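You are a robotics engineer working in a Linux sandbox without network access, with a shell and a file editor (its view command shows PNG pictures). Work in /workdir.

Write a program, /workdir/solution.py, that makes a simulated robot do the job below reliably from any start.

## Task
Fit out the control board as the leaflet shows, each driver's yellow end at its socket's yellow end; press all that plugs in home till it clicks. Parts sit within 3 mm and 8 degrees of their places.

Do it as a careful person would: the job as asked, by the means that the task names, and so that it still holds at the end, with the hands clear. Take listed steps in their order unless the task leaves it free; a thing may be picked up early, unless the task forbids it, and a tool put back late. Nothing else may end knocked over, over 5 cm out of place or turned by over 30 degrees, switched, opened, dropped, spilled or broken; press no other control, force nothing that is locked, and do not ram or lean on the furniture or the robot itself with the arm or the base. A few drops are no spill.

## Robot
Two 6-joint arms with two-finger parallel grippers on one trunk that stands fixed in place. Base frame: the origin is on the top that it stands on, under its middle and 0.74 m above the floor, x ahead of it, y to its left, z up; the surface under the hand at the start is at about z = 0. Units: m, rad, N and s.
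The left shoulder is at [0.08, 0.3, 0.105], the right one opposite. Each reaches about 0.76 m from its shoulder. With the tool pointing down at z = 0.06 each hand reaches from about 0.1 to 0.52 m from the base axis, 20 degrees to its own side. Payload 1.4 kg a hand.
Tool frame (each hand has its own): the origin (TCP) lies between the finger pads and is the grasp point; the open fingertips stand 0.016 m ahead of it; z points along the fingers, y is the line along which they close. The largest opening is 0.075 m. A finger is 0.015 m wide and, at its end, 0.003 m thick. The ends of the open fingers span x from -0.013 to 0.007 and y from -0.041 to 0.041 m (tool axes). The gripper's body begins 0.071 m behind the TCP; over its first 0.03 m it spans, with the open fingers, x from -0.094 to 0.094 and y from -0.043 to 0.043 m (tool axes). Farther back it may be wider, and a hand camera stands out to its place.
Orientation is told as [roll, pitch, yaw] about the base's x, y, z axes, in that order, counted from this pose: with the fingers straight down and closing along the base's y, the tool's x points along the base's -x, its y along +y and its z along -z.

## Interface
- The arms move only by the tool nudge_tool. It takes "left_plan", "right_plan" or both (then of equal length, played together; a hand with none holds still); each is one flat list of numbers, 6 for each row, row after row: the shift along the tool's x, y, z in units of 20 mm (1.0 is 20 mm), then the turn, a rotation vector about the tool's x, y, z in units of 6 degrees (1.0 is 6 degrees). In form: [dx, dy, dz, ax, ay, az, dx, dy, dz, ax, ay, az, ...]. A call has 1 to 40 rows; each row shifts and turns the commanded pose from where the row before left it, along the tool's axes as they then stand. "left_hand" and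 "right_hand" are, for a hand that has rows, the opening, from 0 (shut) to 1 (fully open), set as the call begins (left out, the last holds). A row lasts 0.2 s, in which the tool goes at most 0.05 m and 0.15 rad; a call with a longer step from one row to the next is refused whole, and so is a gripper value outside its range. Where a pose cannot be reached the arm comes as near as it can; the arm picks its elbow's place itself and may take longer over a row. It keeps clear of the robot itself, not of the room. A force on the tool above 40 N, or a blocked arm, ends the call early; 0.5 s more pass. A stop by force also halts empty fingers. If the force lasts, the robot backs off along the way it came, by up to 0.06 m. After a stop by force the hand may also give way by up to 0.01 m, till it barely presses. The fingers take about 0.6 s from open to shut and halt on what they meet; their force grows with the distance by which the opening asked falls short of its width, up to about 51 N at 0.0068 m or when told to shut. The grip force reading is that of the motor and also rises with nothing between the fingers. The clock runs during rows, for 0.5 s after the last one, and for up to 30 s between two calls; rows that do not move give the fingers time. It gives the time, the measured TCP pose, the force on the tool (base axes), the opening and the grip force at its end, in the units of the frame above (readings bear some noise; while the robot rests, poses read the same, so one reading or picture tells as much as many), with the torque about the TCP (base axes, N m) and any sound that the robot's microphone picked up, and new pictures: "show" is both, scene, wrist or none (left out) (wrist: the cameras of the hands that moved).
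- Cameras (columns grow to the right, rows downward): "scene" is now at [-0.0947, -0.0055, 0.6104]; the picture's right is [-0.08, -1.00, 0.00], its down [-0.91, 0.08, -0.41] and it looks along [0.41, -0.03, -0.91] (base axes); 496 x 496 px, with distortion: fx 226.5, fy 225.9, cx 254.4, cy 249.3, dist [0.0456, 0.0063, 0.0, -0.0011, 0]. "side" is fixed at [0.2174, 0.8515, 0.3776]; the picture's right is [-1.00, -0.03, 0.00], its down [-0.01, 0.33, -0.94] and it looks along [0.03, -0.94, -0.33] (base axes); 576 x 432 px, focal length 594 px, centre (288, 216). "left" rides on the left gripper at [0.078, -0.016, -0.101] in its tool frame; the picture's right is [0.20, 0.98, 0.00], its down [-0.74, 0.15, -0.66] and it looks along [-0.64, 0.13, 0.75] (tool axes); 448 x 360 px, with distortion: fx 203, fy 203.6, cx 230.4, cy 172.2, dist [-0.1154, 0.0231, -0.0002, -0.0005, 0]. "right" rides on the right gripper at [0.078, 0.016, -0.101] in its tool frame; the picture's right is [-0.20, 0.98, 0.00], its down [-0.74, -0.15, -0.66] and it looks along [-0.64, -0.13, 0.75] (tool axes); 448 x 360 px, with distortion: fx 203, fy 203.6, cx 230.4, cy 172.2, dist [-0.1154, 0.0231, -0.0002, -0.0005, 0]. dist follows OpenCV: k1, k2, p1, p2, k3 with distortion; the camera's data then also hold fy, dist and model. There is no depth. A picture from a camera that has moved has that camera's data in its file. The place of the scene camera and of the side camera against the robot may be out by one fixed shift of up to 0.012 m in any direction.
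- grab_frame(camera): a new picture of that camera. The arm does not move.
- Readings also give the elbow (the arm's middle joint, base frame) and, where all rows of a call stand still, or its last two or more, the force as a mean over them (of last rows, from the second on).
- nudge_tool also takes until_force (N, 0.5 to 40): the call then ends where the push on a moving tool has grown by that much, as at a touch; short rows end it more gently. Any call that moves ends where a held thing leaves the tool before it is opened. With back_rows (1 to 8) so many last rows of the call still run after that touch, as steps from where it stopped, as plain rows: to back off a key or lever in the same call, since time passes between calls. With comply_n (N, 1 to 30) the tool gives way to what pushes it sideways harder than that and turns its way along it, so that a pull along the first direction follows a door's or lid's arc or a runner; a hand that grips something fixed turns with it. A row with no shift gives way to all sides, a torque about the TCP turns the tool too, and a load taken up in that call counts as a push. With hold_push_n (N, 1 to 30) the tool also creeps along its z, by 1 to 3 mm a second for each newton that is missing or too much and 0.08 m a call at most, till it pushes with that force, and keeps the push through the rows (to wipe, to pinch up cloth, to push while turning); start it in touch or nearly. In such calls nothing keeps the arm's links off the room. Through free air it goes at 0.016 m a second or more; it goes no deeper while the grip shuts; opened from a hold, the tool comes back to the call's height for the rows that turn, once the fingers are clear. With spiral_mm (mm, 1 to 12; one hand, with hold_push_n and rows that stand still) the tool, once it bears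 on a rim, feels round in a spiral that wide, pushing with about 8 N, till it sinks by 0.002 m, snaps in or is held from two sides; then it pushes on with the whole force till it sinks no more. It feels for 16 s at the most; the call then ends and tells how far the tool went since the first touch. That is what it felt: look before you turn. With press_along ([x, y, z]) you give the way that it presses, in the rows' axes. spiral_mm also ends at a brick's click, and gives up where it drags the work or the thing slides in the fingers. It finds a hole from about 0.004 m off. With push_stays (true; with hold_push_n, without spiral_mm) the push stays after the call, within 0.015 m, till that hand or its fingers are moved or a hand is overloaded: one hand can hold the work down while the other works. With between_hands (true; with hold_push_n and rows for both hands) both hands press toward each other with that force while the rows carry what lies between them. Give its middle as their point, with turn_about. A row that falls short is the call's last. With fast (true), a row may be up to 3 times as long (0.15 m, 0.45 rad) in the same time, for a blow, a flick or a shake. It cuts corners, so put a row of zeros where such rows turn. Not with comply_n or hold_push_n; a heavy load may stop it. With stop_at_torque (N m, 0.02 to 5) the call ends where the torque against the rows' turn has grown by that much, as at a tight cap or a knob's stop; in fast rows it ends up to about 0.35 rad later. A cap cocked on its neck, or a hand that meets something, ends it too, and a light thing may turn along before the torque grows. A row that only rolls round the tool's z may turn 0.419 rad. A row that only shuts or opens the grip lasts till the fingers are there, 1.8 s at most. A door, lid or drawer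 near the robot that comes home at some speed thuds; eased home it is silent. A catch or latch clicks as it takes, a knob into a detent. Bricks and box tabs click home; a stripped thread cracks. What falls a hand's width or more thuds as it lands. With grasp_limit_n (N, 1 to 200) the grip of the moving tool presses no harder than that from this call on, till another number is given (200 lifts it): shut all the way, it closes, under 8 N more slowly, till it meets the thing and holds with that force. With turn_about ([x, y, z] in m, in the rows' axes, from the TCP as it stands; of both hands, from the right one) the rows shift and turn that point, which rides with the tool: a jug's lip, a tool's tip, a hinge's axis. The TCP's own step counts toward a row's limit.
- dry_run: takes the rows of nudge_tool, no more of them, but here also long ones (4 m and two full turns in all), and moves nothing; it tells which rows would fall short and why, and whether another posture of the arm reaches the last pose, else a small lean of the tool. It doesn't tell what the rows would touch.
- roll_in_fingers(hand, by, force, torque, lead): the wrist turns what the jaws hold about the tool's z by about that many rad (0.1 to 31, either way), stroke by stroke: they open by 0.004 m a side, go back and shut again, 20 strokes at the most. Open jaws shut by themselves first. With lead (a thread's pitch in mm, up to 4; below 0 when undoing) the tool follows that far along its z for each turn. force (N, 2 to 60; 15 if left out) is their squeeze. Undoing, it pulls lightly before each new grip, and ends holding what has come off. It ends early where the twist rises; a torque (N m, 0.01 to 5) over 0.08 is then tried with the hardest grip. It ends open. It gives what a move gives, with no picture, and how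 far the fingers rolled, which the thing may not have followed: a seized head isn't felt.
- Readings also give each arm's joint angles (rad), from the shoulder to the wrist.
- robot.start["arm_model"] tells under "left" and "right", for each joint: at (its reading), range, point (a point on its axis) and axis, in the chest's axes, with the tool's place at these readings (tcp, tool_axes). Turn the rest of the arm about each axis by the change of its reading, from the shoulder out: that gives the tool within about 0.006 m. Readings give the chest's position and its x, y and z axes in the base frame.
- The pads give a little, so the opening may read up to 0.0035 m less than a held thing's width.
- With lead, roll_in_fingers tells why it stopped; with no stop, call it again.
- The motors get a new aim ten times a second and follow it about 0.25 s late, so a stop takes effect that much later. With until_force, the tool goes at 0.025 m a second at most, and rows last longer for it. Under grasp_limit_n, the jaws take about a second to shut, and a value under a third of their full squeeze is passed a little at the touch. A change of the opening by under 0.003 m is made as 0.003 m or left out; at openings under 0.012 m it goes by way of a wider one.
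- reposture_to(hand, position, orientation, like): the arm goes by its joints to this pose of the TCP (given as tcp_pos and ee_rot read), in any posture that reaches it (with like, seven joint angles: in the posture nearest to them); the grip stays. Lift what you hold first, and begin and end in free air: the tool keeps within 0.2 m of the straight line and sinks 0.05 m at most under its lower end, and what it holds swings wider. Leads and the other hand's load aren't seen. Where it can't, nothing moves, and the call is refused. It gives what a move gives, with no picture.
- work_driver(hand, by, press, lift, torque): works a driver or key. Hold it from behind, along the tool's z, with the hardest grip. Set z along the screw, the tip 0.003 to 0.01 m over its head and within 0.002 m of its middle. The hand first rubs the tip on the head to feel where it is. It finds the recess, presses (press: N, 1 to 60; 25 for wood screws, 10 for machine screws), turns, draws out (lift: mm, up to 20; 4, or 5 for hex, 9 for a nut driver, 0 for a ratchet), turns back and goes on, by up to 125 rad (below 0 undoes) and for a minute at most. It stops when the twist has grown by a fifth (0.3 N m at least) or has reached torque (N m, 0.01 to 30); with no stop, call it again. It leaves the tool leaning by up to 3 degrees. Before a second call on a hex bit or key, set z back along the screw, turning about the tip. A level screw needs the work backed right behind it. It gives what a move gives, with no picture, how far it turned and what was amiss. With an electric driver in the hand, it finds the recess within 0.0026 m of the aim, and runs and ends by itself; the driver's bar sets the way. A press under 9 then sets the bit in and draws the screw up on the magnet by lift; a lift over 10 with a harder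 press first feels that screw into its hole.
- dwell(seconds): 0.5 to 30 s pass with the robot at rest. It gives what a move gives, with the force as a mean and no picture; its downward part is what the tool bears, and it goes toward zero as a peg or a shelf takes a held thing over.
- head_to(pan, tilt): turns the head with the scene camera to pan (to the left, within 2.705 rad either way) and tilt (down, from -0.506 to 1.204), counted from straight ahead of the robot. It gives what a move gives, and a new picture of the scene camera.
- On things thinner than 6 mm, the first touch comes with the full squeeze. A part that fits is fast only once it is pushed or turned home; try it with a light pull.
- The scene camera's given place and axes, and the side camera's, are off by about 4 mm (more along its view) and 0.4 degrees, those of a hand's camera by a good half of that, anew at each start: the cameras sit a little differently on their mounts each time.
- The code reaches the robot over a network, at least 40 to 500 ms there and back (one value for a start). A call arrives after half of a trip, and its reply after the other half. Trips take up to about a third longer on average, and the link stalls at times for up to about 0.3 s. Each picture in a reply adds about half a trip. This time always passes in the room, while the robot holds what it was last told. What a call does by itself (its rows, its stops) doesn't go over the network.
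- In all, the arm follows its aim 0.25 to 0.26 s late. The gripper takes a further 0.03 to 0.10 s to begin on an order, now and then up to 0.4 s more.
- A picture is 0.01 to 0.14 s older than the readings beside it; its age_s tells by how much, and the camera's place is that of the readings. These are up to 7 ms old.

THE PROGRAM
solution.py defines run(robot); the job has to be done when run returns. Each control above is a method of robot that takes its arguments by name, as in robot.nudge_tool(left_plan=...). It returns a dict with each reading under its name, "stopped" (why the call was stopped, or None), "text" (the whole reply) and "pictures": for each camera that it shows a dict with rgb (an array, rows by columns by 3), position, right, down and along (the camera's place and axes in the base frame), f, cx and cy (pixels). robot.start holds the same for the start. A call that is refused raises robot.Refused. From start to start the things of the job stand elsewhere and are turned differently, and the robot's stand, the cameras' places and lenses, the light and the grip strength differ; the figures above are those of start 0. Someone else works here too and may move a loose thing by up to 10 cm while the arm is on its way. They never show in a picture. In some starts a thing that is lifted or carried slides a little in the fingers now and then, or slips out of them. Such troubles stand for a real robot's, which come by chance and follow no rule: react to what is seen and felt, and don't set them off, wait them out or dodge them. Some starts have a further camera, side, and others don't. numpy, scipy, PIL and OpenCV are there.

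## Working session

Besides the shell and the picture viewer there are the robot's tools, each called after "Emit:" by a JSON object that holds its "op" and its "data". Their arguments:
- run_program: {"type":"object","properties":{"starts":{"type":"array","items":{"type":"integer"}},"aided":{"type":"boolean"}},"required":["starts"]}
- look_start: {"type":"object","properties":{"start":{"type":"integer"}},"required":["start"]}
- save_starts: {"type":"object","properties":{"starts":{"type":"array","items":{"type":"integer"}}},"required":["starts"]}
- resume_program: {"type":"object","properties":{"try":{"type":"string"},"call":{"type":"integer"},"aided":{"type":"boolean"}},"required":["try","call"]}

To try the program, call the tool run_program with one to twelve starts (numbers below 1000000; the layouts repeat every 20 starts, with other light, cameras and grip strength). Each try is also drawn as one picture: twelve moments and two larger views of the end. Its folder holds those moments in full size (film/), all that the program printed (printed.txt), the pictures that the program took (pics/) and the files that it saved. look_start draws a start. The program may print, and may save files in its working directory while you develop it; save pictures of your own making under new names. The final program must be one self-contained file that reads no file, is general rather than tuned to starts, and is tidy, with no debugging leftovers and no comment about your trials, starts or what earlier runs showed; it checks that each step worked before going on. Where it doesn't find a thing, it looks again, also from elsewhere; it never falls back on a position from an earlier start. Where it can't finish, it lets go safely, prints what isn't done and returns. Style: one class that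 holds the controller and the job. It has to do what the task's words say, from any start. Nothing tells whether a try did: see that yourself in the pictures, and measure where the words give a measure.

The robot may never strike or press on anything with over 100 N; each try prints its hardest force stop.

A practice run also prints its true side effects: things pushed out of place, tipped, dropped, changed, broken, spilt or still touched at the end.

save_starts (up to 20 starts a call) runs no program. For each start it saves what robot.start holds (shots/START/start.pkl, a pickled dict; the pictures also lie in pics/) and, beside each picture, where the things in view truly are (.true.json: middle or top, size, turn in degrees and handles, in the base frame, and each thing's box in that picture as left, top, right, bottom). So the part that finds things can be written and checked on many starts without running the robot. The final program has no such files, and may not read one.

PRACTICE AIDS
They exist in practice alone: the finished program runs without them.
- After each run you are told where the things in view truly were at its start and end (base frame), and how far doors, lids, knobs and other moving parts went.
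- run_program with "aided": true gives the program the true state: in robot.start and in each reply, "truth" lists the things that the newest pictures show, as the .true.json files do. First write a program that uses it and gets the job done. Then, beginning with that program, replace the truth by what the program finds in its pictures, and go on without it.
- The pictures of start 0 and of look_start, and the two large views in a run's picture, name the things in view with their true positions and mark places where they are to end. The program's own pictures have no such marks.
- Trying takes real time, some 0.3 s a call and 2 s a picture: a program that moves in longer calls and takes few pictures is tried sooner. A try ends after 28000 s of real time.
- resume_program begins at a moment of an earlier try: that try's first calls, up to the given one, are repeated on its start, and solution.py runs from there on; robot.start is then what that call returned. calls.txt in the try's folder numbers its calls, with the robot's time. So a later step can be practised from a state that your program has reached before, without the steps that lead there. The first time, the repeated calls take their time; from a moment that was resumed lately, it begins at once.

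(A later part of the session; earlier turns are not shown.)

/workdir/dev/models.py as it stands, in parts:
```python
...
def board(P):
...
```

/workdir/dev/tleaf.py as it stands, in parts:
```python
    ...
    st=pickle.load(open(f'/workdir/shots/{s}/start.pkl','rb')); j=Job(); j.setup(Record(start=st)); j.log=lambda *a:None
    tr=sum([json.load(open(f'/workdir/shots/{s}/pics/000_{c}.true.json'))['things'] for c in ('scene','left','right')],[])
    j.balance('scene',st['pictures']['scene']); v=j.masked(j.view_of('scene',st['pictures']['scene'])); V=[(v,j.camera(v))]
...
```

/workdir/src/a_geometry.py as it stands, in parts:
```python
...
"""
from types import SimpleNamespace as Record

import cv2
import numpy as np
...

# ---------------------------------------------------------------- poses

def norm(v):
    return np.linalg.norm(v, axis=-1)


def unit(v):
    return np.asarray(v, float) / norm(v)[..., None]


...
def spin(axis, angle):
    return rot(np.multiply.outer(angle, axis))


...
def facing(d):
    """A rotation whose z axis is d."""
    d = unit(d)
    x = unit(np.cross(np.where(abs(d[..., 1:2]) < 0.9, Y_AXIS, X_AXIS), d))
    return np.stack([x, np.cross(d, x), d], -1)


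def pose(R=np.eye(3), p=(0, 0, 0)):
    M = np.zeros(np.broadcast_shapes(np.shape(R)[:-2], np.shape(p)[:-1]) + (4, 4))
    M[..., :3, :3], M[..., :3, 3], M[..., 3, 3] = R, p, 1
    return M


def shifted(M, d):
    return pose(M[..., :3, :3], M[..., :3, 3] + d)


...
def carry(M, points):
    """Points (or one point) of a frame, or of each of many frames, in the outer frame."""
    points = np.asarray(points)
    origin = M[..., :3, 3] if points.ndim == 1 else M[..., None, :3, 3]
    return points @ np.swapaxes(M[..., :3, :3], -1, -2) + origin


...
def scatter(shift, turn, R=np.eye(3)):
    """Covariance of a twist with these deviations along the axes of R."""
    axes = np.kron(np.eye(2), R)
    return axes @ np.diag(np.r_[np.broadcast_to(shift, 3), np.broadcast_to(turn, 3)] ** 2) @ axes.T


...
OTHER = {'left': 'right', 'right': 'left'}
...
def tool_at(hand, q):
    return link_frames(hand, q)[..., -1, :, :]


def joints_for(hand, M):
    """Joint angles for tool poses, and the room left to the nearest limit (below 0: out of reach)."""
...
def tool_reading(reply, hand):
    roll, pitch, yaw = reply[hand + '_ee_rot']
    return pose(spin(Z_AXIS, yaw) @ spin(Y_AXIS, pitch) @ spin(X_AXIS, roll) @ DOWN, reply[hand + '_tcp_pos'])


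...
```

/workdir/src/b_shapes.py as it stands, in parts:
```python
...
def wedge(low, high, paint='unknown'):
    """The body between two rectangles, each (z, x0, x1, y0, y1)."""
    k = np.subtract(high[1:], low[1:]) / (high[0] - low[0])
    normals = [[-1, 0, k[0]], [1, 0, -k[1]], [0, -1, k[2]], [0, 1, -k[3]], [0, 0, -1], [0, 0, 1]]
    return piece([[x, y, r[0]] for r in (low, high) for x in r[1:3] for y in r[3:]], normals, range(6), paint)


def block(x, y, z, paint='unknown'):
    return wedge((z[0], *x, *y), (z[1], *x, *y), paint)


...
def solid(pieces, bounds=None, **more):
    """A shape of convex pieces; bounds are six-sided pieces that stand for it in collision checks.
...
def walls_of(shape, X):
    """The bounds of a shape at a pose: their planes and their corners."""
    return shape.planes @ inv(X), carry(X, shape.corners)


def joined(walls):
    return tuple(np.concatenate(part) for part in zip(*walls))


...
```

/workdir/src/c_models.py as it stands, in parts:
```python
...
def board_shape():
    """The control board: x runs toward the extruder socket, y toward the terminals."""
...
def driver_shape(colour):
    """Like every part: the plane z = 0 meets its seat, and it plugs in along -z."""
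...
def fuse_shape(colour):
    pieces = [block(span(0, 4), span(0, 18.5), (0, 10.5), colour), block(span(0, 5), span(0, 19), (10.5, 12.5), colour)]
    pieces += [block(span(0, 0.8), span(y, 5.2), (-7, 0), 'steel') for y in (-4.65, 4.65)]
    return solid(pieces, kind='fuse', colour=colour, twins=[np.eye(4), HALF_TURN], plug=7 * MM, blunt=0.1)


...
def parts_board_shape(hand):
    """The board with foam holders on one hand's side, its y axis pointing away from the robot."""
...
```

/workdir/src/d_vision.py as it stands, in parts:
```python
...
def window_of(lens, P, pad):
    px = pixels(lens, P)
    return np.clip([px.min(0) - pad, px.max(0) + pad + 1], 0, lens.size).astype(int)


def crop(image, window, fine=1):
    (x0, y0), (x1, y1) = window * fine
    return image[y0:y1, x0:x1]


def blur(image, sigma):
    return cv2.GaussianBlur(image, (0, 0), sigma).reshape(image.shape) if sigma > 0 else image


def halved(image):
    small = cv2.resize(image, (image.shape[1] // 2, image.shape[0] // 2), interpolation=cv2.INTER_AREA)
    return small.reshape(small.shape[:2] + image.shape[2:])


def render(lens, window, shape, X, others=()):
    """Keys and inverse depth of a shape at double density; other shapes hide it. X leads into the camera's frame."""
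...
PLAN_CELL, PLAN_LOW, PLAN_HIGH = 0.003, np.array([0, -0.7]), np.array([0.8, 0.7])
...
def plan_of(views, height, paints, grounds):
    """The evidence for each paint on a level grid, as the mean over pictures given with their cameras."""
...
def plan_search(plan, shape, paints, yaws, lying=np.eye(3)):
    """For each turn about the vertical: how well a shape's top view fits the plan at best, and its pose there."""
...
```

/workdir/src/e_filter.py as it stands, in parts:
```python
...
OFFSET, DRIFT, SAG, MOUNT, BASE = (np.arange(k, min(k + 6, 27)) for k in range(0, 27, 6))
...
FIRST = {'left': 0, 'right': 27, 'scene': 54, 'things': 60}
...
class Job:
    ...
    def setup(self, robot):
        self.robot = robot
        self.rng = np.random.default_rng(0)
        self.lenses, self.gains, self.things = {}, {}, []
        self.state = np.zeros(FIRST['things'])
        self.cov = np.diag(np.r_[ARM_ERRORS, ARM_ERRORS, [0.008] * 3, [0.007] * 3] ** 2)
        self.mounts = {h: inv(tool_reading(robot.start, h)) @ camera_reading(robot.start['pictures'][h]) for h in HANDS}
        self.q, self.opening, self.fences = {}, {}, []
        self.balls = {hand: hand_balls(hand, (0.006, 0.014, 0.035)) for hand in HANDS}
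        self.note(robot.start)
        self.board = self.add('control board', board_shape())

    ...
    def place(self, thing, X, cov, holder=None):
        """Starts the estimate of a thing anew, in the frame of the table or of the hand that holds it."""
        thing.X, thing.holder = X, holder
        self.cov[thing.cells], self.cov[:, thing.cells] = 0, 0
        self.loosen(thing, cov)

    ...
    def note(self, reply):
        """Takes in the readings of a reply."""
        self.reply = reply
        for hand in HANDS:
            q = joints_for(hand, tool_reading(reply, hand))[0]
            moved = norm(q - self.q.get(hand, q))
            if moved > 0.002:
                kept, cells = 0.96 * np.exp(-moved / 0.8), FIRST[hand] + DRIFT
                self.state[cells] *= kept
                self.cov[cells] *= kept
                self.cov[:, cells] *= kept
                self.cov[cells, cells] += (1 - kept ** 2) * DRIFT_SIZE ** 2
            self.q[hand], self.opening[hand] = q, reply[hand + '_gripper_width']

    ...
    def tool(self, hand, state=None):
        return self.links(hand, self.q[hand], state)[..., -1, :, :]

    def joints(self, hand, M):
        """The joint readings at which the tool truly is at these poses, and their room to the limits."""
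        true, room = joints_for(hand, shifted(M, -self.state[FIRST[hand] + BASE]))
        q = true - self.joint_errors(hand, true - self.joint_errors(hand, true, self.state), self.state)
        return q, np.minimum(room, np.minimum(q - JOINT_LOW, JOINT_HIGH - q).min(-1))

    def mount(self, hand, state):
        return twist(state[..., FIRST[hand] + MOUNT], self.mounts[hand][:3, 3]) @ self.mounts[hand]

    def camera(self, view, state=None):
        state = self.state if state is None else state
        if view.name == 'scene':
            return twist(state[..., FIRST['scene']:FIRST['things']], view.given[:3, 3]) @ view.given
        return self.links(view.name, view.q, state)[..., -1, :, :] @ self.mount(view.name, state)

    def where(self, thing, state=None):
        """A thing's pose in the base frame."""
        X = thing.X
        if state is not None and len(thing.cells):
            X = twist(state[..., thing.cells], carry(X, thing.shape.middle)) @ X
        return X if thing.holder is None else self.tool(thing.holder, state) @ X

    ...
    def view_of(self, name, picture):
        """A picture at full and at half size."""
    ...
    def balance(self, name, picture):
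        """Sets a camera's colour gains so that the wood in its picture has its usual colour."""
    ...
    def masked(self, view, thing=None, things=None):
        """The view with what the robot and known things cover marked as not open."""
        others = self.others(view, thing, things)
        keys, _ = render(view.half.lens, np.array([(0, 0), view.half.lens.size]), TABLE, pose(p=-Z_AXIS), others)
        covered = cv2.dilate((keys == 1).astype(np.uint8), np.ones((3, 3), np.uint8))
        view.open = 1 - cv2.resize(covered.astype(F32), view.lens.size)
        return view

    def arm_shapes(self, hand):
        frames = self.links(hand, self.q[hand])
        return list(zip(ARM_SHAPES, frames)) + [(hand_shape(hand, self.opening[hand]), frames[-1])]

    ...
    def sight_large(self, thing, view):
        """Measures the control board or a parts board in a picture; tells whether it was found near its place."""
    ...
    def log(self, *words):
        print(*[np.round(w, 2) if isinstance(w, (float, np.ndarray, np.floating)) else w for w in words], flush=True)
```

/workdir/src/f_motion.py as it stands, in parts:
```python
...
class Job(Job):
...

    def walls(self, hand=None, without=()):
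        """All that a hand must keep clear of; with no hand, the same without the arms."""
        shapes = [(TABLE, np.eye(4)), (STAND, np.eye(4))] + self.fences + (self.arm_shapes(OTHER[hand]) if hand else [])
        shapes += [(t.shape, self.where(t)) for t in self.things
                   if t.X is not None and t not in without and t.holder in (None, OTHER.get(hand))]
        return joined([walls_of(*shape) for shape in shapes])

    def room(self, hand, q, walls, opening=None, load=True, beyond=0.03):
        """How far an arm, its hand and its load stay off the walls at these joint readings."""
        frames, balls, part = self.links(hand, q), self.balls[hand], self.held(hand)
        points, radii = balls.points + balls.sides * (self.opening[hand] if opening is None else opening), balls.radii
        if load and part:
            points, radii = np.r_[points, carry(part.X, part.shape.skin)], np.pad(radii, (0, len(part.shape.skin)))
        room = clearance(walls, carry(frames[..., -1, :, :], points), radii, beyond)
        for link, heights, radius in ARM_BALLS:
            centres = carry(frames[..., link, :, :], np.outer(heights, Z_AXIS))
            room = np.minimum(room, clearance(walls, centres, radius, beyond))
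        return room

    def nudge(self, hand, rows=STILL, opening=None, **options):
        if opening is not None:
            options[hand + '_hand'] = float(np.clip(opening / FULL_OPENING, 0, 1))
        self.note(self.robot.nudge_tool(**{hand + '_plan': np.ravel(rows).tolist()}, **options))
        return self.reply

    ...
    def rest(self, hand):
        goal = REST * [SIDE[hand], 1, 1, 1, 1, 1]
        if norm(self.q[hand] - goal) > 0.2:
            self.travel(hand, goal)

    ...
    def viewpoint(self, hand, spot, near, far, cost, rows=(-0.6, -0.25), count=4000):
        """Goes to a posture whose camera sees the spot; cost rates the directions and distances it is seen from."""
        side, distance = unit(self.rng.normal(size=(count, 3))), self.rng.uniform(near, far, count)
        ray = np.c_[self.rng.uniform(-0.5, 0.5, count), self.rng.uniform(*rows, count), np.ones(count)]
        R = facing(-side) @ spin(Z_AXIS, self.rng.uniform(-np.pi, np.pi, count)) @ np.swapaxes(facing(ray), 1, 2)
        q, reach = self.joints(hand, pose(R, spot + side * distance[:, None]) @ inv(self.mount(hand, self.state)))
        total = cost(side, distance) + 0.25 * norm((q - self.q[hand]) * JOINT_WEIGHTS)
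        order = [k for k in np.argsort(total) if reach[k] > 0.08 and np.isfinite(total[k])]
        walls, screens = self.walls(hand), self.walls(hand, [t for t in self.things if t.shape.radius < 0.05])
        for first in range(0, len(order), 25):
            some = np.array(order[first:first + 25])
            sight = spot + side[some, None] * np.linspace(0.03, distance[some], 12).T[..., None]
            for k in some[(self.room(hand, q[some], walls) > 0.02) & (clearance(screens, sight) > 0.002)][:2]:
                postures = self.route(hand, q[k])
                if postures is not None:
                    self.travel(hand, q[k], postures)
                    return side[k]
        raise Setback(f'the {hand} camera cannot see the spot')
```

```bash
cd /workdir; cat > src/g_survey.py <<'E'
from f_motion import *

GROUNDS = [PAINT['wood'], PAINT['ply'], PAINT['paper']]
ON_TABLE = scatter([0.01, 0.01, 1e-4], [5e-4, 5e-4, 0.05])
PLAN_X, PLAN_Y = np.meshgrid(*map(np.arange, PLAN_LOW, PLAN_HIGH, [PLAN_CELL] * 2))


class Job(Job):
    # ------------------------------------------------------------ looking round

    def snap(self, name):
        """A new picture from a camera at rest."""
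        if name == 'scene':
            return self.view_of(name, self.robot.grab_frame(camera=name)['pictures'][name])
        return self.view_of(name, self.nudge(name, show='wrist')['pictures'][name])

    def plan(self, views, height, paints, grounds=GROUNDS):
        return plan_of([(view, self.camera(view)) for view in views], height, paints, grounds)

    def find_board(self, view):
        paints = ['pcb', 'black', 'yellow', 'case']
        plan = self.plan([self.masked(view, self.board)], 0.043, paints)
        for _, X in plan_search(plan, self.board.shape, paints, np.arange(60) * np.pi / 30)[:4]:
            self.place(self.board, X, ON_TABLE)
            if self.sight_large(self.board, view):
                return True
        return False

    def find_leaflet(self, view):
        plan = np.clip(3 * self.plan([self.masked(view, self.leaflet)], 0, ['paper'], GROUNDS[:2]), -1, 1)
        plan[PLAN_X < self.board.X[0, 3] + 0.06] = 0
        found = plan_search(np.concatenate([plan, -plan], -1), LEAFLET_FOOT, ['paper', 'wood'], np.radians(np.arange(-20, 21, 2)))
        self.place(self.leaflet, shifted(found[0][1], -0.008 * X_AXIS), 0)

    def overview(self, hand, spots):
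        """Pictures of spots on the table from well above."""
        views = []
        for spot in spots:
            self.viewpoint(hand, np.array([*spot, 0]), 0.26, 0.36, lambda side, far: 4 * (1 - side[:, 2]) + 3 * far)
            views.append(self.snap(hand))
            self.sight_large(self.board, views[-1])
            self.masked(views[-1])
        return views
E
cat > dev/rec.py <<'E'
import sys,pickle,time; sys.path[:0]=['/workdir/src','/workdir/dev']
import numpy as np
np.set_printoptions(precision=2,suppress=True,linewidth=200)
class Recorder:
    def __init__(s,robot):
        s.robot=robot; s.start=robot.start; s.Refused=robot.Refused; s.f=open('log.pkl','wb'); s.n=0; s.put('start',{},robot.start)
    def put(s,*a): pickle.dump(a,s.f); s.f.flush()
    def __getattr__(s,name):
        def call(**kw):
            r=getattr(s.robot,name)(**kw); s.n+=1; s.put(name,kw,r); return r
        return call
def load(run):
    out=[]
    with open(f'/workdir/runs/{run}/log.pkl','rb') as f:
        while True:
            try: out.append(pickle.load(f))
            except Exception: return out
E
sed -i "s/        self.board = self.add('control board', board_shape())/        self.board, self.leaflet = self.add('control board', board_shape()), self.add('leaflet', leaflet_shape())\n        self.trays = {hand: self.add('parts board', parts_board_shape(hand)) for hand in HANDS}/" src/e_filter.py
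cat > solution.py <<'E'
import sys; sys.path[:0]=['/workdir/dev']
from rec import *
from g_survey import *
def run(robot):
    robot=Recorder(robot); j=Job(); j.setup(robot); f=open('notes.txt','w'); j.log=lambda *w: print(*[np.round(x,2) if isinstance(x,(float,np.ndarray)) else x for x in w],file=f,flush=True)
    P=robot.start['pictures']
    for n in ('scene',)+HANDS: j.balance(n,P[n])
    v=j.view_of('scene',P['scene']); j.find_board(v); j.find_leaflet(v)
    y=j.board.X[1,3]
    j.fences=[(solid([block((130,800),(-900,900),(0,65))]),np.eye(4)),(solid([block((-300,900),(-900,-620),(0,900))]),pose(p=[0,y,0]))]
    for h in HANDS: j.rest(h)
    j.snap('scene')
    truth=[t for t in robot.start['truth'] if t['name']=='parts board']
    for h in HANDS:
        s=SIDE[h]
        try:
            j.overview(h,[j.board.X[:2,3],(.2,y+s*.17),(.42,y+s*.2),(.42,y+s*.4),(.22,y+s*.4)])
            c=np.array(max(truth,key=lambda t:s*t['centre'][1])['centre'])
            for spot in (c+[.04,0,0],c+[-.05,0,0],j.board.X[:3,3]+[0,0,.045]):
                for k in range(2):
                    d=unit(np.r_[j.rng.normal(size=2),1.2])
                    j.viewpoint(h,spot,.14,.22,lambda side,far:2*norm(side-d)+5*far); v=j.snap(h); j.sight_large(j.board,v)
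        except Setback as e: print(h,e)
        j.rest(h)
    print('cpu',time.process_time())
E
```

```text
(no output)
```

Emit:
{"op": "run_program", "data": {"starts": [0,3], "aided": true}}

```text
start 0: the program ran to its end; ended at 6 s after 3 calls; force stops 0; side effects: none; picture: runs/007_start0/film.png
truly, at the start (base frame, m): control board middle [0.248, -0.03, 0.03], turned 163.0 degrees; fan bridge middle [0.382, -0.28, 0.029], turned -72.0 degrees; axis driver module middle [0.199, 0.319, 0.017], turned 88.0 degrees; axis driver module middle [0.347, 0.221, 0.017], turned -110.0 degrees; axis driver module middle [0.188, 0.164, 0.017], turned 136.0 degrees; axis driver module middle [0.232, 0.29, 0.017], turned 90.0 degrees; extruder driver module middle [0.35, 0.343, 0.017], turned -101.0 degrees; blade fuse middle [0.222, -0.245, 0.011], turned 73.0 degrees; blade fuse middle [0.296, -0.297, 0.011], turned 169.0 degrees; blade fuse middle [0.228, -0.191, 0.011], turned -109.0 degrees; bed relay middle [0.405, 0.246, 0.023], turned 2.0 degrees; radio card middle [0.348, 0.187, 0.033], turned -95.0 degrees; memory stick middle [0.237, -0.385, 0.02], turned -90.0 degrees; parts board middle [0.295, -0.305, 0.01], turned -90.0 degrees; parts board middle [0.293, 0.248, 0.01], turned -95.0 degrees; leaflet middle [0.565, -0.043, 0.133], turned -91.0 degrees
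truly, at the end (base frame, m): control board middle [0.248, -0.03, 0.03], turned 163.0 degrees; fan bridge middle [0.382, -0.28, 0.029], turned -72.0 degrees; axis driver module middle [0.199, 0.319, 0.017], turned 88.0 degrees; axis driver module middle [0.347, 0.221, 0.017], turned -110.0 degrees; axis driver module middle [0.188, 0.164, 0.017], turned 136.0 degrees; axis driver module middle [0.232, 0.29, 0.017], turned 90.0 degrees; extruder driver module middle [0.35, 0.343, 0.017], turned -101.0 degrees; blade fuse middle [0.222, -0.245, 0.011], turned 73.0 degrees; blade fuse middle [0.296, -0.297, 0.011], turned 169.0 degrees; blade fuse middle [0.228, -0.191, 0.011], turned -109.0 degrees; bed relay middle [0.405, 0.246, 0.023], turned 2.0 degrees; radio card middle [0.348, 0.187, 0.033], turned -95.0 degrees; memory stick middle [0.237, -0.385, 0.02], turned -90.0 degrees; parts board middle [0.295, -0.305, 0.01], turned -90.0 degrees; parts board middle [0.293, 0.248, 0.01], turned -95.0 degrees
left the left camera cannot see the spot
right the right camera cannot see the spot
cpu 2.316589026

start 3: the program ran to its end; ended at 6 s after 3 calls; force stops 0; side effects: none; picture: runs/007_start3/film.png
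truly, at the start (base frame, m): control board middle [0.415, 0.135, 0.03], turned -90.0 degrees; fan bridge middle [0.494, -0.202, 0.025], turned -50.0 degrees; axis driver module middle [0.268, 0.553, 0.008], turned 19.0 degrees; axis driver module middle [0.45, 0.487, 0.017], turned -142.0 degrees; axis driver module middle [0.342, 0.435, 0.017], turned 60.0 degrees; axis driver module middle [0.381, 0.357, 0.017], turned 67.0 degrees; extruder driver module middle [0.262, 0.403, 0.011], turned 179.0 degrees; blade fuse middle [0.346, -0.021, 0.006], turned 90.0 degrees; blade fuse middle [0.356, -0.182, 0.011], turned 7.0 degrees; blade fuse middle [0.319, -0.098, 0.011], turned 139.0 degrees; bed relay middle [0.507, 0.403, 0.023], turned 2.0 degrees; radio card middle [0.449, 0.345, 0.033], turned -94.0 degrees; memory stick middle [0.337, -0.235, 0.02], turned -90.0 degrees; parts board middle [0.395, -0.155, 0.01], turned -90.0 degrees; parts board middle [0.393, 0.404, 0.01], turned -94.0 degrees
truly, at the end (base frame, m): control board middle [0.415, 0.135, 0.03], turned -90.0 degrees; fan bridge middle [0.494, -0.202, 0.025], turned -50.0 degrees; axis driver module middle [0.268, 0.553, 0.008], turned 19.0 degrees; axis driver module middle [0.45, 0.487, 0.017], turned -142.0 degrees; axis driver module middle [0.342, 0.435, 0.017], turned 60.0 degrees; axis driver module middle [0.381, 0.357, 0.017], turned 67.0 degrees; extruder driver module middle [0.262, 0.403, 0.011], turned 179.0 degrees; blade fuse middle [0.346, -0.021, 0.006], turned 90.0 degrees; blade fuse middle [0.356, -0.182, 0.011], turned 7.0 degrees; blade fuse middle [0.319, -0.098, 0.011], turned 139.0 degrees; bed relay middle [0.507, 0.403, 0.023], turned 2.0 degrees; radio card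 middle [0.449, 0.345, 0.033], turned -94.0 degrees; memory stick middle [0.337, -0.235, 0.02], turned -90.0 degrees; parts board middle [0.393, 0.404, 0.01], turned -94.0 degrees; parts board middle [0.395, -0.155, 0.01], turned -90.0 degrees
left the left camera cannot see the spot
right the right camera cannot see the spot
cpu 2.252456554
```

```bash
cd /workdir; python3 - <<'E'
s=open('src/f_motion.py').read()
a=s.index('    def walls('); b=s.index('    def room(')
s=s[:a]+'''    def walls(self, hand=None, without=(), fences=True):
        """All that a hand must keep clear of; with no hand, the same without the arms."""
        shapes = [(TABLE, np.eye(4)), (STAND, np.eye(4))] + self.fences * fences
        shapes += self.arm_shapes(OTHER[hand]) if hand else []
        shapes += [(t.shape, self.where(t)) for t in self.things
                   if t.X is not None and t not in without and t.holder in (None, OTHER.get(hand))]
        return joined([walls_of(*shape) for shape in shapes])

'''+s[b:]
s=s.replace("self.walls(hand, [t for t in self.things if t.shape.radius < 0.05])","self.walls(hand, [t for t in self.things if t.shape.radius < 0.05], False)")
open('src/f_motion.py','w').write(s)
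s=open('src/a_geometry.py').read()
s=s.replace('''from types import SimpleNamespace as Record

import cv2''','''import cv2''').replace('''# ---------------------------------------------------------------- poses
''','''class Record:
    """Named values."""

    def __init__(self, **values):
        vars(self).update(values)


# ---------------------------------------------------------------- poses
''')
open('src/a_geometry.py','w').write(s)
E
```

```text
(no output)
```

Emit:
{"op": "run_program", "data": {"starts": [0,3], "aided": true}}

```text
start 0: the program ran to its end; ended at 6 s after 3 calls; force stops 0; side effects: none; picture: runs/008_start0/film.png
truly, at the start (base frame, m): control board middle [0.248, -0.03, 0.03], turned 163.0 degrees; fan bridge middle [0.382, -0.28, 0.029], turned -72.0 degrees; axis driver module middle [0.199, 0.319, 0.017], turned 88.0 degrees; axis driver module middle [0.347, 0.221, 0.017], turned -110.0 degrees; axis driver module middle [0.188, 0.164, 0.017], turned 136.0 degrees; axis driver module middle [0.232, 0.29, 0.017], turned 90.0 degrees; extruder driver module middle [0.35, 0.343, 0.017], turned -101.0 degrees; blade fuse middle [0.222, -0.245, 0.011], turned 73.0 degrees; blade fuse middle [0.296, -0.297, 0.011], turned 169.0 degrees; blade fuse middle [0.228, -0.191, 0.011], turned -109.0 degrees; bed relay middle [0.405, 0.246, 0.023], turned 2.0 degrees; radio card middle [0.348, 0.187, 0.033], turned -95.0 degrees; memory stick middle [0.237, -0.385, 0.02], turned -90.0 degrees; parts board middle [0.295, -0.305, 0.01], turned -90.0 degrees; parts board middle [0.293, 0.248, 0.01], turned -95.0 degrees; leaflet middle [0.565, -0.043, 0.133], turned -91.0 degrees
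truly, at the end (base frame, m): control board middle [0.248, -0.03, 0.03], turned 163.0 degrees; fan bridge middle [0.382, -0.28, 0.029], turned -72.0 degrees; axis driver module middle [0.199, 0.319, 0.017], turned 88.0 degrees; axis driver module middle [0.347, 0.221, 0.017], turned -110.0 degrees; axis driver module middle [0.188, 0.164, 0.017], turned 136.0 degrees; axis driver module middle [0.232, 0.29, 0.017], turned 90.0 degrees; extruder driver module middle [0.35, 0.343, 0.017], turned -101.0 degrees; blade fuse middle [0.222, -0.245, 0.011], turned 73.0 degrees; blade fuse middle [0.296, -0.297, 0.011], turned 169.0 degrees; blade fuse middle [0.228, -0.191, 0.011], turned -109.0 degrees; bed relay middle [0.405, 0.246, 0.023], turned 2.0 degrees; radio card middle [0.348, 0.187, 0.033], turned -95.0 degrees; memory stick middle [0.237, -0.385, 0.02], turned -90.0 degrees; parts board middle [0.295, -0.305, 0.01], turned -90.0 degrees; parts board middle [0.293, 0.248, 0.01], turned -95.0 degrees
left the left camera cannot see the spot
right the right camera cannot see the spot
cpu 1.96856009

start 3: the program ran to its end; ended at 6 s after 3 calls; force stops 0; side effects: none; picture: runs/008_start3/film.png
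truly, at the start (base frame, m): control board middle [0.415, 0.135, 0.03], turned -90.0 degrees; fan bridge middle [0.494, -0.202, 0.025], turned -50.0 degrees; axis driver module middle [0.268, 0.553, 0.008], turned 19.0 degrees; axis driver module middle [0.45, 0.487, 0.017], turned -142.0 degrees; axis driver module middle [0.342, 0.435, 0.017], turned 60.0 degrees; axis driver module middle [0.381, 0.357, 0.017], turned 67.0 degrees; extruder driver module middle [0.262, 0.403, 0.011], turned 179.0 degrees; blade fuse middle [0.346, -0.021, 0.006], turned 90.0 degrees; blade fuse middle [0.356, -0.182, 0.011], turned 7.0 degrees; blade fuse middle [0.319, -0.098, 0.011], turned 139.0 degrees; bed relay middle [0.507, 0.403, 0.023], turned 2.0 degrees; radio card middle [0.449, 0.345, 0.033], turned -94.0 degrees; memory stick middle [0.337, -0.235, 0.02], turned -90.0 degrees; parts board middle [0.395, -0.155, 0.01], turned -90.0 degrees; parts board middle [0.393, 0.404, 0.01], turned -94.0 degrees
truly, at the end (base frame, m): control board middle [0.415, 0.135, 0.03], turned -90.0 degrees; fan bridge middle [0.494, -0.202, 0.025], turned -50.0 degrees; axis driver module middle [0.268, 0.553, 0.008], turned 19.0 degrees; axis driver module middle [0.45, 0.487, 0.017], turned -142.0 degrees; axis driver module middle [0.342, 0.435, 0.017], turned 60.0 degrees; axis driver module middle [0.381, 0.357, 0.017], turned 67.0 degrees; extruder driver module middle [0.262, 0.403, 0.011], turned 179.0 degrees; blade fuse middle [0.346, -0.021, 0.006], turned 90.0 degrees; blade fuse middle [0.356, -0.182, 0.011], turned 7.0 degrees; blade fuse middle [0.319, -0.098, 0.011], turned 139.0 degrees; bed relay middle [0.507, 0.403, 0.023], turned 2.0 degrees; radio card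 middle [0.449, 0.345, 0.033], turned -94.0 degrees; memory stick middle [0.337, -0.235, 0.02], turned -90.0 degrees; parts board middle [0.393, 0.404, 0.01], turned -94.0 degrees; parts board middle [0.395, -0.155, 0.01], turned -90.0 degrees
left the left camera cannot see the spot
right the right camera cannot see the spot
cpu 1.948952501
```

```bash
cd /workdir; cat > dev/t3.py <<'E'
from rec import *
from g_survey import *
L=load('008_start0'); st=L[0][2]
j=Job(); j.setup(Record(start=st)); P=st['pictures']
for n in ('scene',)+HANDS: j.balance(n,P[n])
v=j.view_of('scene',P['scene']); j.find_board(v); j.find_leaflet(v); j.note(L[2][2])
self=j;hand='left';spot=np.r_[j.board.X[:2,3],0];near,far=.26,.36;count=4000;rows=(-.6,-.25)
side, distance = unit(self.rng.normal(size=(count, 3))), self.rng.uniform(near, far, count)
ray = np.c_[self.rng.uniform(-0.5, 0.5, count), self.rng.uniform(*rows, count), np.ones(count)]
R = facing(-side) @ spin(Z_AXIS, self.rng.uniform(-np.pi, np.pi, count)) @ np.swapaxes(facing(ray), 1, 2)
q, reach = self.joints(hand, pose(R, spot + side * distance[:, None]) @ inv(self.mount(hand, self.state)))
ok=reach>.08; print(ok.sum(), np.sort(side[ok,2])[-10:], j.room(hand,q[ok],j.walls(hand))[:20]*1e3, j.leaflet.X, j.q)
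E
python3 dev/t3.py
```

```text
large control board scene doubt 7.31 agree 35 37 cost 1.17 miss [ -2.4    4.05 -20.94   3.96  -6.68 -12.77] chi 5.72
313 [0.95 0.95 0.96 0.97 0.97 0.98 0.98 0.98 0.99 1.  ] [ 30.   -72.7   11.83  -6.12 -24.55  30.     9.04  30.   -53.47  30.     4.37   0.03 -54.38 -48.97 -43.14 -53.8  -51.23 -23.65 -17.31  30.  ] [[ 1.    0.    0.    0.47]
 [ 0.    1.    0.   -0.05]
 [ 0.    0.    1.   -0.  ]
 [ 0.    0.    0.    1.  ]] {'left': array([ 0.34, -0.6 ,  1.74,  1.31, -0.  , -0.01]), 'right': array([-0.36, -0.59,  1.74,  1.3 , -0.01, -0.01])}
```

```bash
cd /workdir; sed -i "s/self.viewpoint(hand, np.array(\[\*spot, 0\]), 0.26, 0.36/self.viewpoint(hand, np.array([*spot, 0.035]), 0.22, 0.32/" src/g_survey.py
cat > dev/fake.py <<'E'
"""Kinematic stand-in for the robot, drawn with my own models."""
from rec import *
from e_filter import *
import json,copy
def truth(s):
    out=[]
    for c in ('scene','left','right'):
        for t in json.load(open(f'/workdir/shots/{s}/pics/000_{c}.true.json'))['things']:
            if not any(t['name']==u['name'] and t['centre']==u['centre'] for u in out): out.append(t)
    return out
class Fake:
    class Refused(Exception): pass
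    def __init__(s,n,seed=0):
        st=pickle.load(open(f'/workdir/shots/{n}/start.pkl','rb')); s.st=st; s.rng=np.random.default_rng(seed); s.t=0; s.calls=0; s.pics=0
        s.j=j=Job(); j.setup(Record(start=st)); j.things=[]; s.aim={h:tool_reading(st,h) for h in HANDS}
        for h in HANDS: j.state[FIRST[h]+OFFSET]=s.rng.normal(size=6)*.015; j.state[FIRST[h]+MOUNT]=s.rng.normal(size=6)*.002
        def add(name,shape,X): t=Record(name=name,shape=shape,X=X,holder=None,cells=np.arange(0)); j.things.append(t); return t
        fz=['red','blue','green']; lf=False
        for t in truth(n):
            c=np.array(t['centre']); Rz=spin(Z_AXIS,np.radians(t['yaw'])); X=pose(Rz,[*c[:2],0]); nm=t['name']
            if nm=='control board': s.board=add(nm,board_shape(),X); yb=c[1]
            elif nm=='leaflet': lf=add(nm,solid([wedge((0,0,193,-210,210),(267,186,195,-210,210),'paper')]),X@pose(spin(Z_AXIS,np.pi/2),[0,-.0965,0]))
            elif nm=='parts board': add(nm,parts_board_shape('left' if t['size'][0]<.23 else 'right'),X)
            else:
                sh={'axis':lambda:driver_shape('blue'),'extr':lambda:driver_shape('red'),'blad':lambda:fuse_shape(fz.pop().replace('red','scarlet')),'bed ':relay_shape,'radi':radio_shape,'memo':stick_shape,'fan ':bridge_shape}[nm[:4]]()
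                tl=np.radians(t['tilt']); R=Rz@(spin(X_AXIS,tl) if nm[:4] in('memo','fan ') or t['tilt']>150 else spin(Y_AXIS,tl))
                if nm[:4]=='memo': R=Rz@spin(X_AXIS,tl)
                add(nm,sh,pose(R,c-R@sh.middle))
        if not lf: add('leaflet',solid([wedge((0,0,193,-210,210),(267,186,195,-210,210),'paper')]),pose(p=[s.board.X[0,3]+.16,yb+.05,0]))
        s.start=s.reply(('scene',)+HANDS)
    def picture(s,name):
        s.pics+=1; j=s.j; p=dict(s.st['pictures'][name]); v=j.view_of(name,p); C=j.camera(v); lens=v.lens; win=np.array([(0,0),lens.size])
        shapes=[(t.shape,j.where(t)) for t in j.things]+j.arm_shapes('left')+j.arm_shapes('right')
        img=np.zeros((lens.size[1]*2,lens.size[0]*2,3),F32)+PAINT['wood']; best=np.zeros(img.shape[:2],F32)
        for sh,X in shapes:
            w=window_of(lens,carry(inv(C)@X,sh.verts),30)
            if np.diff(w,axis=0).min()<1: continue
            k,n=render(lens,w,sh,inv(C)@X); m=n>crop(best,w,2)
            up=[1,1]+[.72+.28*([-X[2,0],X[2,0],-X[2,1],X[2,1],-X[2,2],X[2,2],0][q[1]]) for q in sh.keys[2:]]
            col=sh.colours*np.array(up,F32)[:,None]; col[1]=50; crop(img,w,2)[m]=col[k[m]]; crop(best,w,2)[m]=n[m]
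        p['rgb']=np.clip(blur(halved(img),.6)+s.rng.normal(size=v.rgb.shape)*2,0,255).astype(np.uint8)
        if name!='scene':
            G=tool_at(name,j.q[name])@j.mounts[name]; p.update(position=G[:3,3],right=G[:3,0],down=G[:3,1],along=G[:3,2])
        return p
    def reply(s,show=(),**more):
        r=dict(stopped=None,text='',time_s=s.t,pictures={n:s.picture(n) for n in show})
        for h in HANDS:
            M=tool_at(h,s.j.q[h]); R=M[:3,:3]@DOWN
            r.update({h+'_tcp_pos':M[:3,3],h+'_ee_rot':[np.arctan2(R[2,1],R[2,2]),-np.arcsin(R[2,0]),np.arctan2(R[1,0],R[0,0])],h+'_gripper_width':s.j.opening[h],
                      h+'_contact_force':[0,0,0],h+'_gripper_force':40 if any(t.holder==h for t in s.j.things) else 0})
        r.update(more); return r
    def grab_frame(s,camera): return dict(pictures={camera:s.picture(camera)})
    def fingers(s,h,w):
        j=s.j; M=j.tool(h)
        for t in j.things:
            if getattr(t.shape,'skin',None) is None: continue
            X=inv(M)@j.where(t); P=carry(X,t.shape.skin); P=P[(P[:,2]<.0152)&(P[:,2]>-.02)&(P[:,0]<.007)&(P[:,0]>-.0053+(P[:,2]-.0137)*.89)&(abs(P[:,1])<j.opening[h]/2+.002)]
            if len(P) and np.ptp(P[:,1])>w:
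                if not any(u.holder==OTHER[h] for u in [t]): X[1,3]-=(P[:,1].max()+P[:,1].min())/2
                t.also=t.holder if t.holder not in(None,h) else getattr(t,'also',None); t.X,t.holder=X,h; j.opening[h]=np.ptp(P[:,1])-.001; return
            if t.holder==h: t.X,t.holder=j.where(t),None
        j.opening[h]=w
    def nudge_tool(s,show=None,**kw):
        s.calls+=1; moved=[]
        for h in HANDS:
            if h+'_plan' not in kw: continue
            rows=np.reshape(kw[h+'_plan'],(-1,6)); moved.append(h); s.t+=.2*len(rows)+.7
            assert 1<=len(rows)<=40 and norm(rows[:,:3]).max()<=2.5 and norm(rows[:,3:]).max()*np.radians(6)<=.15,(len(rows),norm(rows[:,:3]).max(),norm(rows[:,3:]).max())
            if h+'_hand' in kw: s.fingers(h,kw[h+'_hand']*.075)
            for r in rows:
                s.aim[h]=s.aim[h]@pose(rot(r[3:]*np.radians(6)),r[:3]*.02); q,room=joints_for(h,s.aim[h])
                if room<-.03: print('FAKE: out of reach',h,q,room); s.aim[h]=tool_at(h,s.j.q[h]); break
                s.j.q[h]=q
        return s.reply({'wrist':moved,'both':moved+['scene'],'scene':['scene']}.get(show,()))
E
cat > dev/tfake.py <<'E'
import sys,os; sys.path[:0]=['/workdir/dev','/workdir']
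from fake import *
import solution
os.makedirs('/tmp/fk',exist_ok=True); os.chdir('/tmp/fk')
for n in sys.argv[1:]:
    r=Fake(int(n)); r.start['truth']=truth(int(n)); solution.run(r); print(n,'sim',r.t,r.calls,r.pics)
E
time python3 dev/tfake.py 0 3; tail -5 /tmp/fk/notes.txt
```

```text
cpu 8.114955171
0 sim 85.2 48 26
cpu 17.0155389
3 sim 113.00000000000003 48 26
large control board right doubt 4.93 agree 8 8 cost 0.19 miss [-0.09 -0.07  0.32  0.33 -0.63  0.58] chi 0.16
large control board right doubt 3.64 agree 5 37 cost 0.24 miss [ 1.    0.37  0.76 -0.04  1.35  0.47] chi 0.11
large control board right doubt 3.24 agree 24 37 cost 0.2 miss [ 0.15 -0.26  0.41  2.75  2.57  1.43] chi 0.53
large control board right doubt 4.62 agree 32 32 cost 0.18 miss [ 0.37  0.34 -0.03  0.33  0.87  1.65] chi 0.25
large control board right doubt 3.89 agree 29 31 cost 0.18 miss [ 0.07 -0.1   0.    0.86  0.67  0.38] chi 0.15
real	0m12.097s
user	0m16.909s
sys	0m0.152s
```

Emit:
{"op": "run_program", "data": {"starts": [0,3,7,9,16,18], "aided": true}}

```text
start 0: the program ran to its end; ended at 89 s after 49 calls; force stops 0; side effects: none; picture: runs/009_start0/film.png
truly, at the start (base frame, m): control board middle [0.248, -0.03, 0.03], turned 163.0 degrees; fan bridge middle [0.382, -0.28, 0.029], turned -72.0 degrees; axis driver module middle [0.199, 0.319, 0.017], turned 88.0 degrees; axis driver module middle [0.347, 0.221, 0.017], turned -110.0 degrees; axis driver module middle [0.188, 0.164, 0.017], turned 136.0 degrees; axis driver module middle [0.232, 0.29, 0.017], turned 90.0 degrees; extruder driver module middle [0.35, 0.343, 0.017], turned -101.0 degrees; blade fuse middle [0.222, -0.245, 0.011], turned 73.0 degrees; blade fuse middle [0.296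, -0.297, 0.011], turned 169.0 degrees; blade fuse middle [0.228, -0.191, 0.011], turned -109.0 degrees; bed relay middle [0.405, 0.246, 0.023], turned 2.0 degrees; radio card middle [0.348, 0.187, 0.033], turned -95.0 degrees; memory stick middle [0.237, -0.385, 0.02], turned -90.0 degrees; parts board middle [0.295, -0.305, 0.01], turned -90.0 degrees; parts board middle [0.293, 0.248, 0.01], turned -95.0 degrees; leaflet middle [0.565, -0.043, 0.133], turned -91.0 degrees
truly, at the end (base frame, m): control board middle [0.248, -0.03, 0.03], turned 163.0 degrees; fan bridge middle [0.382, -0.28, 0.029], turned -72.0 degrees; axis driver module middle [0.199, 0.319, 0.017], turned 88.0 degrees; axis driver module middle [0.347, 0.221, 0.017], turned -110.0 degrees; axis driver module middle [0.188, 0.164, 0.017], turned 136.0 degrees; axis driver module middle [0.232, 0.29, 0.017], turned 90.0 degrees; extruder driver module middle [0.35, 0.343, 0.017], turned -101.0 degrees; blade fuse middle [0.222, -0.245, 0.011], turned 73.0 degrees; blade fuse middle [0.296, -0.297, 0.011], turned 169.0 degrees; blade fuse middle [0.228, -0.191, 0.011], turned -109.0 degrees; bed relay middle [0.405, 0.246, 0.023], turned 2.0 degrees; radio card middle [0.348, 0.187, 0.033], turned -95.0 degrees; memory stick middle [0.237, -0.385, 0.02], turned -90.0 degrees; parts board middle [0.295, -0.305, 0.01], turned -90.0 degrees; parts board middle [0.293, 0.248, 0.01], turned -95.0 degrees
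cpu 5.403708895

start 3: the program ran to its end; ended at 95 s after 49 calls; force stops 0; side effects: none; picture: runs/009_start3/film.png
truly, at the start (base frame, m): control board middle [0.415, 0.135, 0.03], turned -90.0 degrees; fan bridge middle [0.494, -0.202, 0.025], turned -50.0 degrees; axis driver module middle [0.268, 0.553, 0.008], turned 19.0 degrees; axis driver module middle [0.45, 0.487, 0.017], turned -142.0 degrees; axis driver module middle [0.342, 0.435, 0.017], turned 60.0 degrees; axis driver module middle [0.381, 0.357, 0.017], turned 67.0 degrees; extruder driver module middle [0.262, 0.403, 0.011], turned 179.0 degrees; blade fuse middle [0.346, -0.021, 0.006], turned 90.0 degrees; blade fuse middle [0.356, -0.182, 0.011], turned 7.0 degrees; blade fuse middle [0.319, -0.098, 0.011], turned 139.0 degrees; bed relay middle [0.507, 0.403, 0.023], turned 2.0 degrees; radio card middle [0.449, 0.345, 0.033], turned -94.0 degrees; memory stick middle [0.337, -0.235, 0.02], turned -90.0 degrees; parts board middle [0.395, -0.155, 0.01], turned -90.0 degrees; parts board middle [0.393, 0.404, 0.01], turned -94.0 degrees
truly, at the end (base frame, m): control board middle [0.415, 0.135, 0.03], turned -90.0 degrees; fan bridge middle [0.494, -0.202, 0.025], turned -50.0 degrees; axis driver module middle [0.268, 0.553, 0.008], turned 19.0 degrees; axis driver module middle [0.45, 0.487, 0.017], turned -142.0 degrees; axis driver module middle [0.342, 0.435, 0.017], turned 60.0 degrees; axis driver module middle [0.381, 0.357, 0.017], turned 67.0 degrees; extruder driver module middle [0.262, 0.403, 0.011], turned 179.0 degrees; blade fuse middle [0.346, -0.021, 0.006], turned 90.0 degrees; blade fuse middle [0.356, -0.182, 0.011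], turned 7.0 degrees; blade fuse middle [0.319, -0.098, 0.011], turned 139.0 degrees; bed relay middle [0.507, 0.403, 0.023], turned 2.0 degrees; radio card middle [0.449, 0.345, 0.033], turned -94.0 degrees; memory stick middle [0.337, -0.235, 0.02], turned -90.0 degrees; parts board middle [0.393, 0.404, 0.01], turned -94.0 degrees; parts board middle [0.395, -0.155, 0.01], turned -90.0 degrees
cpu 5.526787047

start 7: the program ran to its end; ended at 105 s after 49 calls; force stops 0; side effects: none; picture: runs/009_start7/film.png
truly, at the start (base frame, m): control board middle [0.359, -0.001, 0.03], turned -177.0 degrees; fan bridge middle [0.503, -0.27, 0.025], turned 75.0 degrees; axis driver module middle [0.235, 0.266, 0.008], turned -172.0 degrees; axis driver module middle [0.405, 0.227, 0.017], turned 28.0 degrees; axis driver module middle [0.404, 0.178, 0.017], turned 146.0 degrees; axis driver module middle [0.382, 0.373, 0.011], turned 132.0 degrees; extruder driver module middle [0.282, 0.155, 0.017], turned 37.0 degrees; blade fuse middle [0.307, -0.201, 0.011], turned -121.0 degrees; blade fuse middle [0.413, -0.363, 0.011], turned 33.0 degrees; blade fuse middle [0.281, -0.165, 0.002], turned -47.0 degrees; bed relay middle [0.532, 0.251, 0.018], turned 13.0 degrees; radio card middle [0.453, 0.196, 0.033], turned -92.0 degrees; memory stick middle [0.345, -0.384, 0.02], turned -89.0 degrees; parts board middle [0.402, -0.302, 0.01], turned -89.0 degrees; parts board middle [0.395, 0.253, 0.01], turned -92.0 degrees; leaflet middle [0.675, 0.016, 0.133], turned -91.0 degrees
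truly, at the end (base frame, m): control board middle [0.359, -0.001, 0.03], turned -177.0 degrees; fan bridge middle [0.503, -0.27, 0.025], turned 75.0 degrees; axis driver module middle [0.235, 0.266, 0.008], turned -172.0 degrees; axis driver module middle [0.405, 0.227, 0.017], turned 28.0 degrees; axis driver module middle [0.404, 0.178, 0.017], turned 146.0 degrees; axis driver module middle [0.382, 0.373, 0.011], turned 132.0 degrees; extruder driver module middle [0.282, 0.155, 0.017], turned 37.0 degrees; blade fuse middle [0.307, -0.201, 0.011], turned -121.0 degrees; blade fuse middle [0.413, -0.363, 0.011], turned 33.0 degrees; blade fuse middle [0.281, -0.165, 0.002], turned -47.0 degrees; bed relay middle [0.532, 0.251, 0.018], turned 13.0 degrees; radio card middle [0.453, 0.196, 0.033], turned -92.0 degrees; memory stick middle [0.345, -0.384, 0.02], turned -89.0 degrees; parts board middle [0.402, -0.302, 0.01], turned -89.0 degrees; parts board middle [0.395, 0.253, 0.01], turned -92.0 degrees
cpu 5.142866703

start 9: the program ran to its end; ended at 92 s after 49 calls; force stops 0; side effects: none; picture: runs/009_start9/film.png
truly, at the start (base frame, m): control board middle [0.385, 0.16, 0.03], turned 89.0 degrees; fan bridge middle [0.456, -0.211, 0.019], turned 72.0 degrees; axis driver module middle [0.243, 0.496, 0.017], turned -86.0 degrees; axis driver module middle [0.187, 0.406, 0.008], turned -120.0 degrees; axis driver module middle [0.37, 0.435, 0.017], turned 48.0 degrees; axis driver module middle [0.488, 0.397, 0.011], turned -2.0 degrees; extruder driver module middle [0.449, 0.361, 0.017], turned 18.0 degrees; blade fuse middle [0.298, -0.032, 0.011], turned 102.0 degrees; blade fuse middle [0.216, -0.135, 0.002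], turned 62.0 degrees; blade fuse middle [0.228, -0.08, 0.011], turned 152.0 degrees; bed relay middle [0.377, 0.484, 0.023], turned 13.0 degrees; radio card middle [0.404, 0.355, 0.033], turned -91.0 degrees; memory stick middle [0.293, -0.225, 0.02], turned -88.0 degrees; parts board middle [0.348, -0.143, 0.01], turned -88.0 degrees; parts board middle [0.345, 0.411, 0.01], turned -91.0 degrees
truly, at the end (base frame, m): control board middle [0.385, 0.16, 0.03], turned 89.0 degrees; fan bridge middle [0.456, -0.211, 0.019], turned 72.0 degrees; axis driver module middle [0.243, 0.496, 0.017], turned -86.0 degrees; axis driver module middle [0.187, 0.406, 0.008], turned -120.0 degrees; axis driver module middle [0.37, 0.435, 0.017], turned 48.0 degrees; axis driver module middle [0.488, 0.397, 0.011], turned -2.0 degrees; extruder driver module middle [0.449, 0.361, 0.017], turned 18.0 degrees; blade fuse middle [0.298, -0.032, 0.011], turned 102.0 degrees; blade fuse middle [0.216, -0.135, 0.002], turned 62.0 degrees; blade fuse middle [0.228, -0.08, 0.011], turned 152.0 degrees; bed relay middle [0.377, 0.484, 0.023], turned 13.0 degrees; radio card middle [0.404, 0.355, 0.033], turned -91.0 degrees; memory stick middle [0.293, -0.225, 0.02], turned -88.0 degrees; parts board middle [0.345, 0.411, 0.01], turned -91.0 degrees; parts board middle [0.348, -0.143, 0.01], turned -88.0 degrees; leaflet middle [0.625, 0.22, 0.133], turned -90.0 degrees
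cpu 5.618529518

start 16: the program ran to its end; ended at 120 s after 49 calls; force stops 0; side effects: none; picture: runs/009_start16/film.png
truly, at the start (base frame, m): control board middle [0.302, 0.103, 0.03], turned -84.0 degrees; fan bridge middle [0.422, -0.296, 0.025], turned -44.0 degrees; axis driver module middle [0.179, 0.487, 0.008], turned 66.0 degrees; axis driver module middle [0.346, 0.496, 0.008], turned 56.0 degrees; axis driver module middle [0.244, 0.305, 0.017], turned 117.0 degrees; axis driver module middle [0.186, 0.295, 0.017], turned -104.0 degrees; extruder driver module middle [0.273, 0.261, 0.017], turned 60.0 degrees; blade fuse middle [0.166, -0.15, 0.002], turned 77.0 degrees; blade fuse middle [0.268, -0.254, 0.011], turned 148.0 degrees; blade fuse middle [0.17, -0.064, 0.002], turned -170.0 degrees; bed relay middle [0.379, 0.352, 0.023], turned 87.0 degrees; radio card middle [0.355, 0.3, 0.033], turned -90.0 degrees; memory stick middle [0.239, -0.304, 0.02], turned -91.0 degrees; parts board middle [0.295, 0.355, 0.01], turned -90.0 degrees; parts board middle [0.298, -0.225, 0.01], turned -91.0 degrees; leaflet middle [0.571, 0.056, 0.133], turned -93.0 degrees
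truly, at the end (base frame, m): control board middle [0.302, 0.103, 0.03], turned -84.0 degrees; fan bridge middle [0.422, -0.296, 0.025], turned -44.0 degrees; axis driver module middle [0.179, 0.487, 0.008], turned 66.0 degrees; axis driver module middle [0.346, 0.496, 0.008], turned 56.0 degrees; axis driver module middle [0.244, 0.305, 0.017], turned 117.0 degrees; axis driver module middle [0.186, 0.295, 0.017], turned -104.0 degrees; extruder driver module middle [0.273, 0.261, 0.017], turned 60.0 degrees; blade fuse middle [0.166, -0.15, 0.002], turned 77.0 degrees; blade fuse middle [0.268, -0.254, 0.011], turned 148.0 degrees; blade fuse middle [0.17, -0.064, 0.002], turned -170.0 degrees; bed relay middle [0.379, 0.352, 0.023], turned 87.0 degrees; radio card middle [0.355, 0.3, 0.033], turned -90.0 degrees; memory stick middle [0.239, -0.304, 0.02], turned -91.0 degrees; parts board middle [0.295, 0.355, 0.01], turned -90.0 degrees; parts board middle [0.298, -0.225, 0.01], turned -91.0 degrees; leaflet middle [0.571, 0.056, 0.133], turned -93.0 degrees
cpu 5.412587672

start 18: the program ran to its end; ended at 91 s after 49 calls; force stops 0; side effects: none; picture: runs/009_start18/film.png
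truly, at the start (base frame, m): control board middle [0.427, 0.086, 0.03], turned -176.0 degrees; fan bridge middle [0.515, -0.214, 0.025], turned -24.0 degrees; axis driver module middle [0.246, 0.448, 0.008], turned -37.0 degrees; axis driver module middle [0.398, 0.318, 0.017], turned 42.0 degrees; axis driver module middle [0.46, 0.474, 0.011], turned 86.0 degrees; axis driver module middle [0.521, 0.341, 0.013], turned 0.0 degrees; extruder driver module middle [0.304, 0.229, 0.01], turned -95.0 degrees; blade fuse middle [0.283, -0.138, 0.011], turned 7.0 degrees; blade fuse middle [0.46, -0.115, 0.011], turned -27.0 degrees; blade fuse middle [0.305, -0.044, 0.002], turned 47.0 degrees; bed relay middle [0.377, 0.45, 0.023], turned 77.0 degrees; radio card middle [0.455, 0.3, 0.033], turned -90.0 degrees; memory stick middle [0.337, -0.285, 0.02], turned -90.0 degrees; parts board middle [0.395, 0.355, 0.01], turned -90.0 degrees; parts board middle [0.395, -0.205, 0.01], turned -90.0 degrees; leaflet middle [0.681, 0.109, 0.133], turned -90.0 degrees
truly, at the end (base frame, m): control board middle [0.363, 0.121, 0.03], turned 178.0 degrees; fan bridge middle [0.515, -0.214, 0.025], turned -24.0 degrees; axis driver module middle [0.246, 0.448, 0.008], turned -37.0 degrees; axis driver module middle [0.398, 0.318, 0.017], turned 42.0 degrees; axis driver module middle [0.46, 0.474, 0.011], turned 86.0 degrees; axis driver module middle [0.521, 0.341, 0.013], turned 0.0 degrees; extruder driver module middle [0.304, 0.229, 0.01], turned -95.0 degrees; blade fuse middle [0.283, -0.138, 0.011], turned 7.0 degrees; blade fuse middle [0.46, -0.115, 0.011], turned -27.0 degrees; blade fuse middle [0.305, -0.044, 0.002], turned 47.0 degrees; bed relay middle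 [0.377, 0.45, 0.023], turned 77.0 degrees; radio card middle [0.455, 0.3, 0.033], turned -90.0 degrees; memory stick middle [0.337, -0.285, 0.02], turned -90.0 degrees; parts board middle [0.395, 0.355, 0.01], turned -90.0 degrees; parts board middle [0.395, -0.205, 0.01], turned -90.0 degrees
cpu 5.126412576
```

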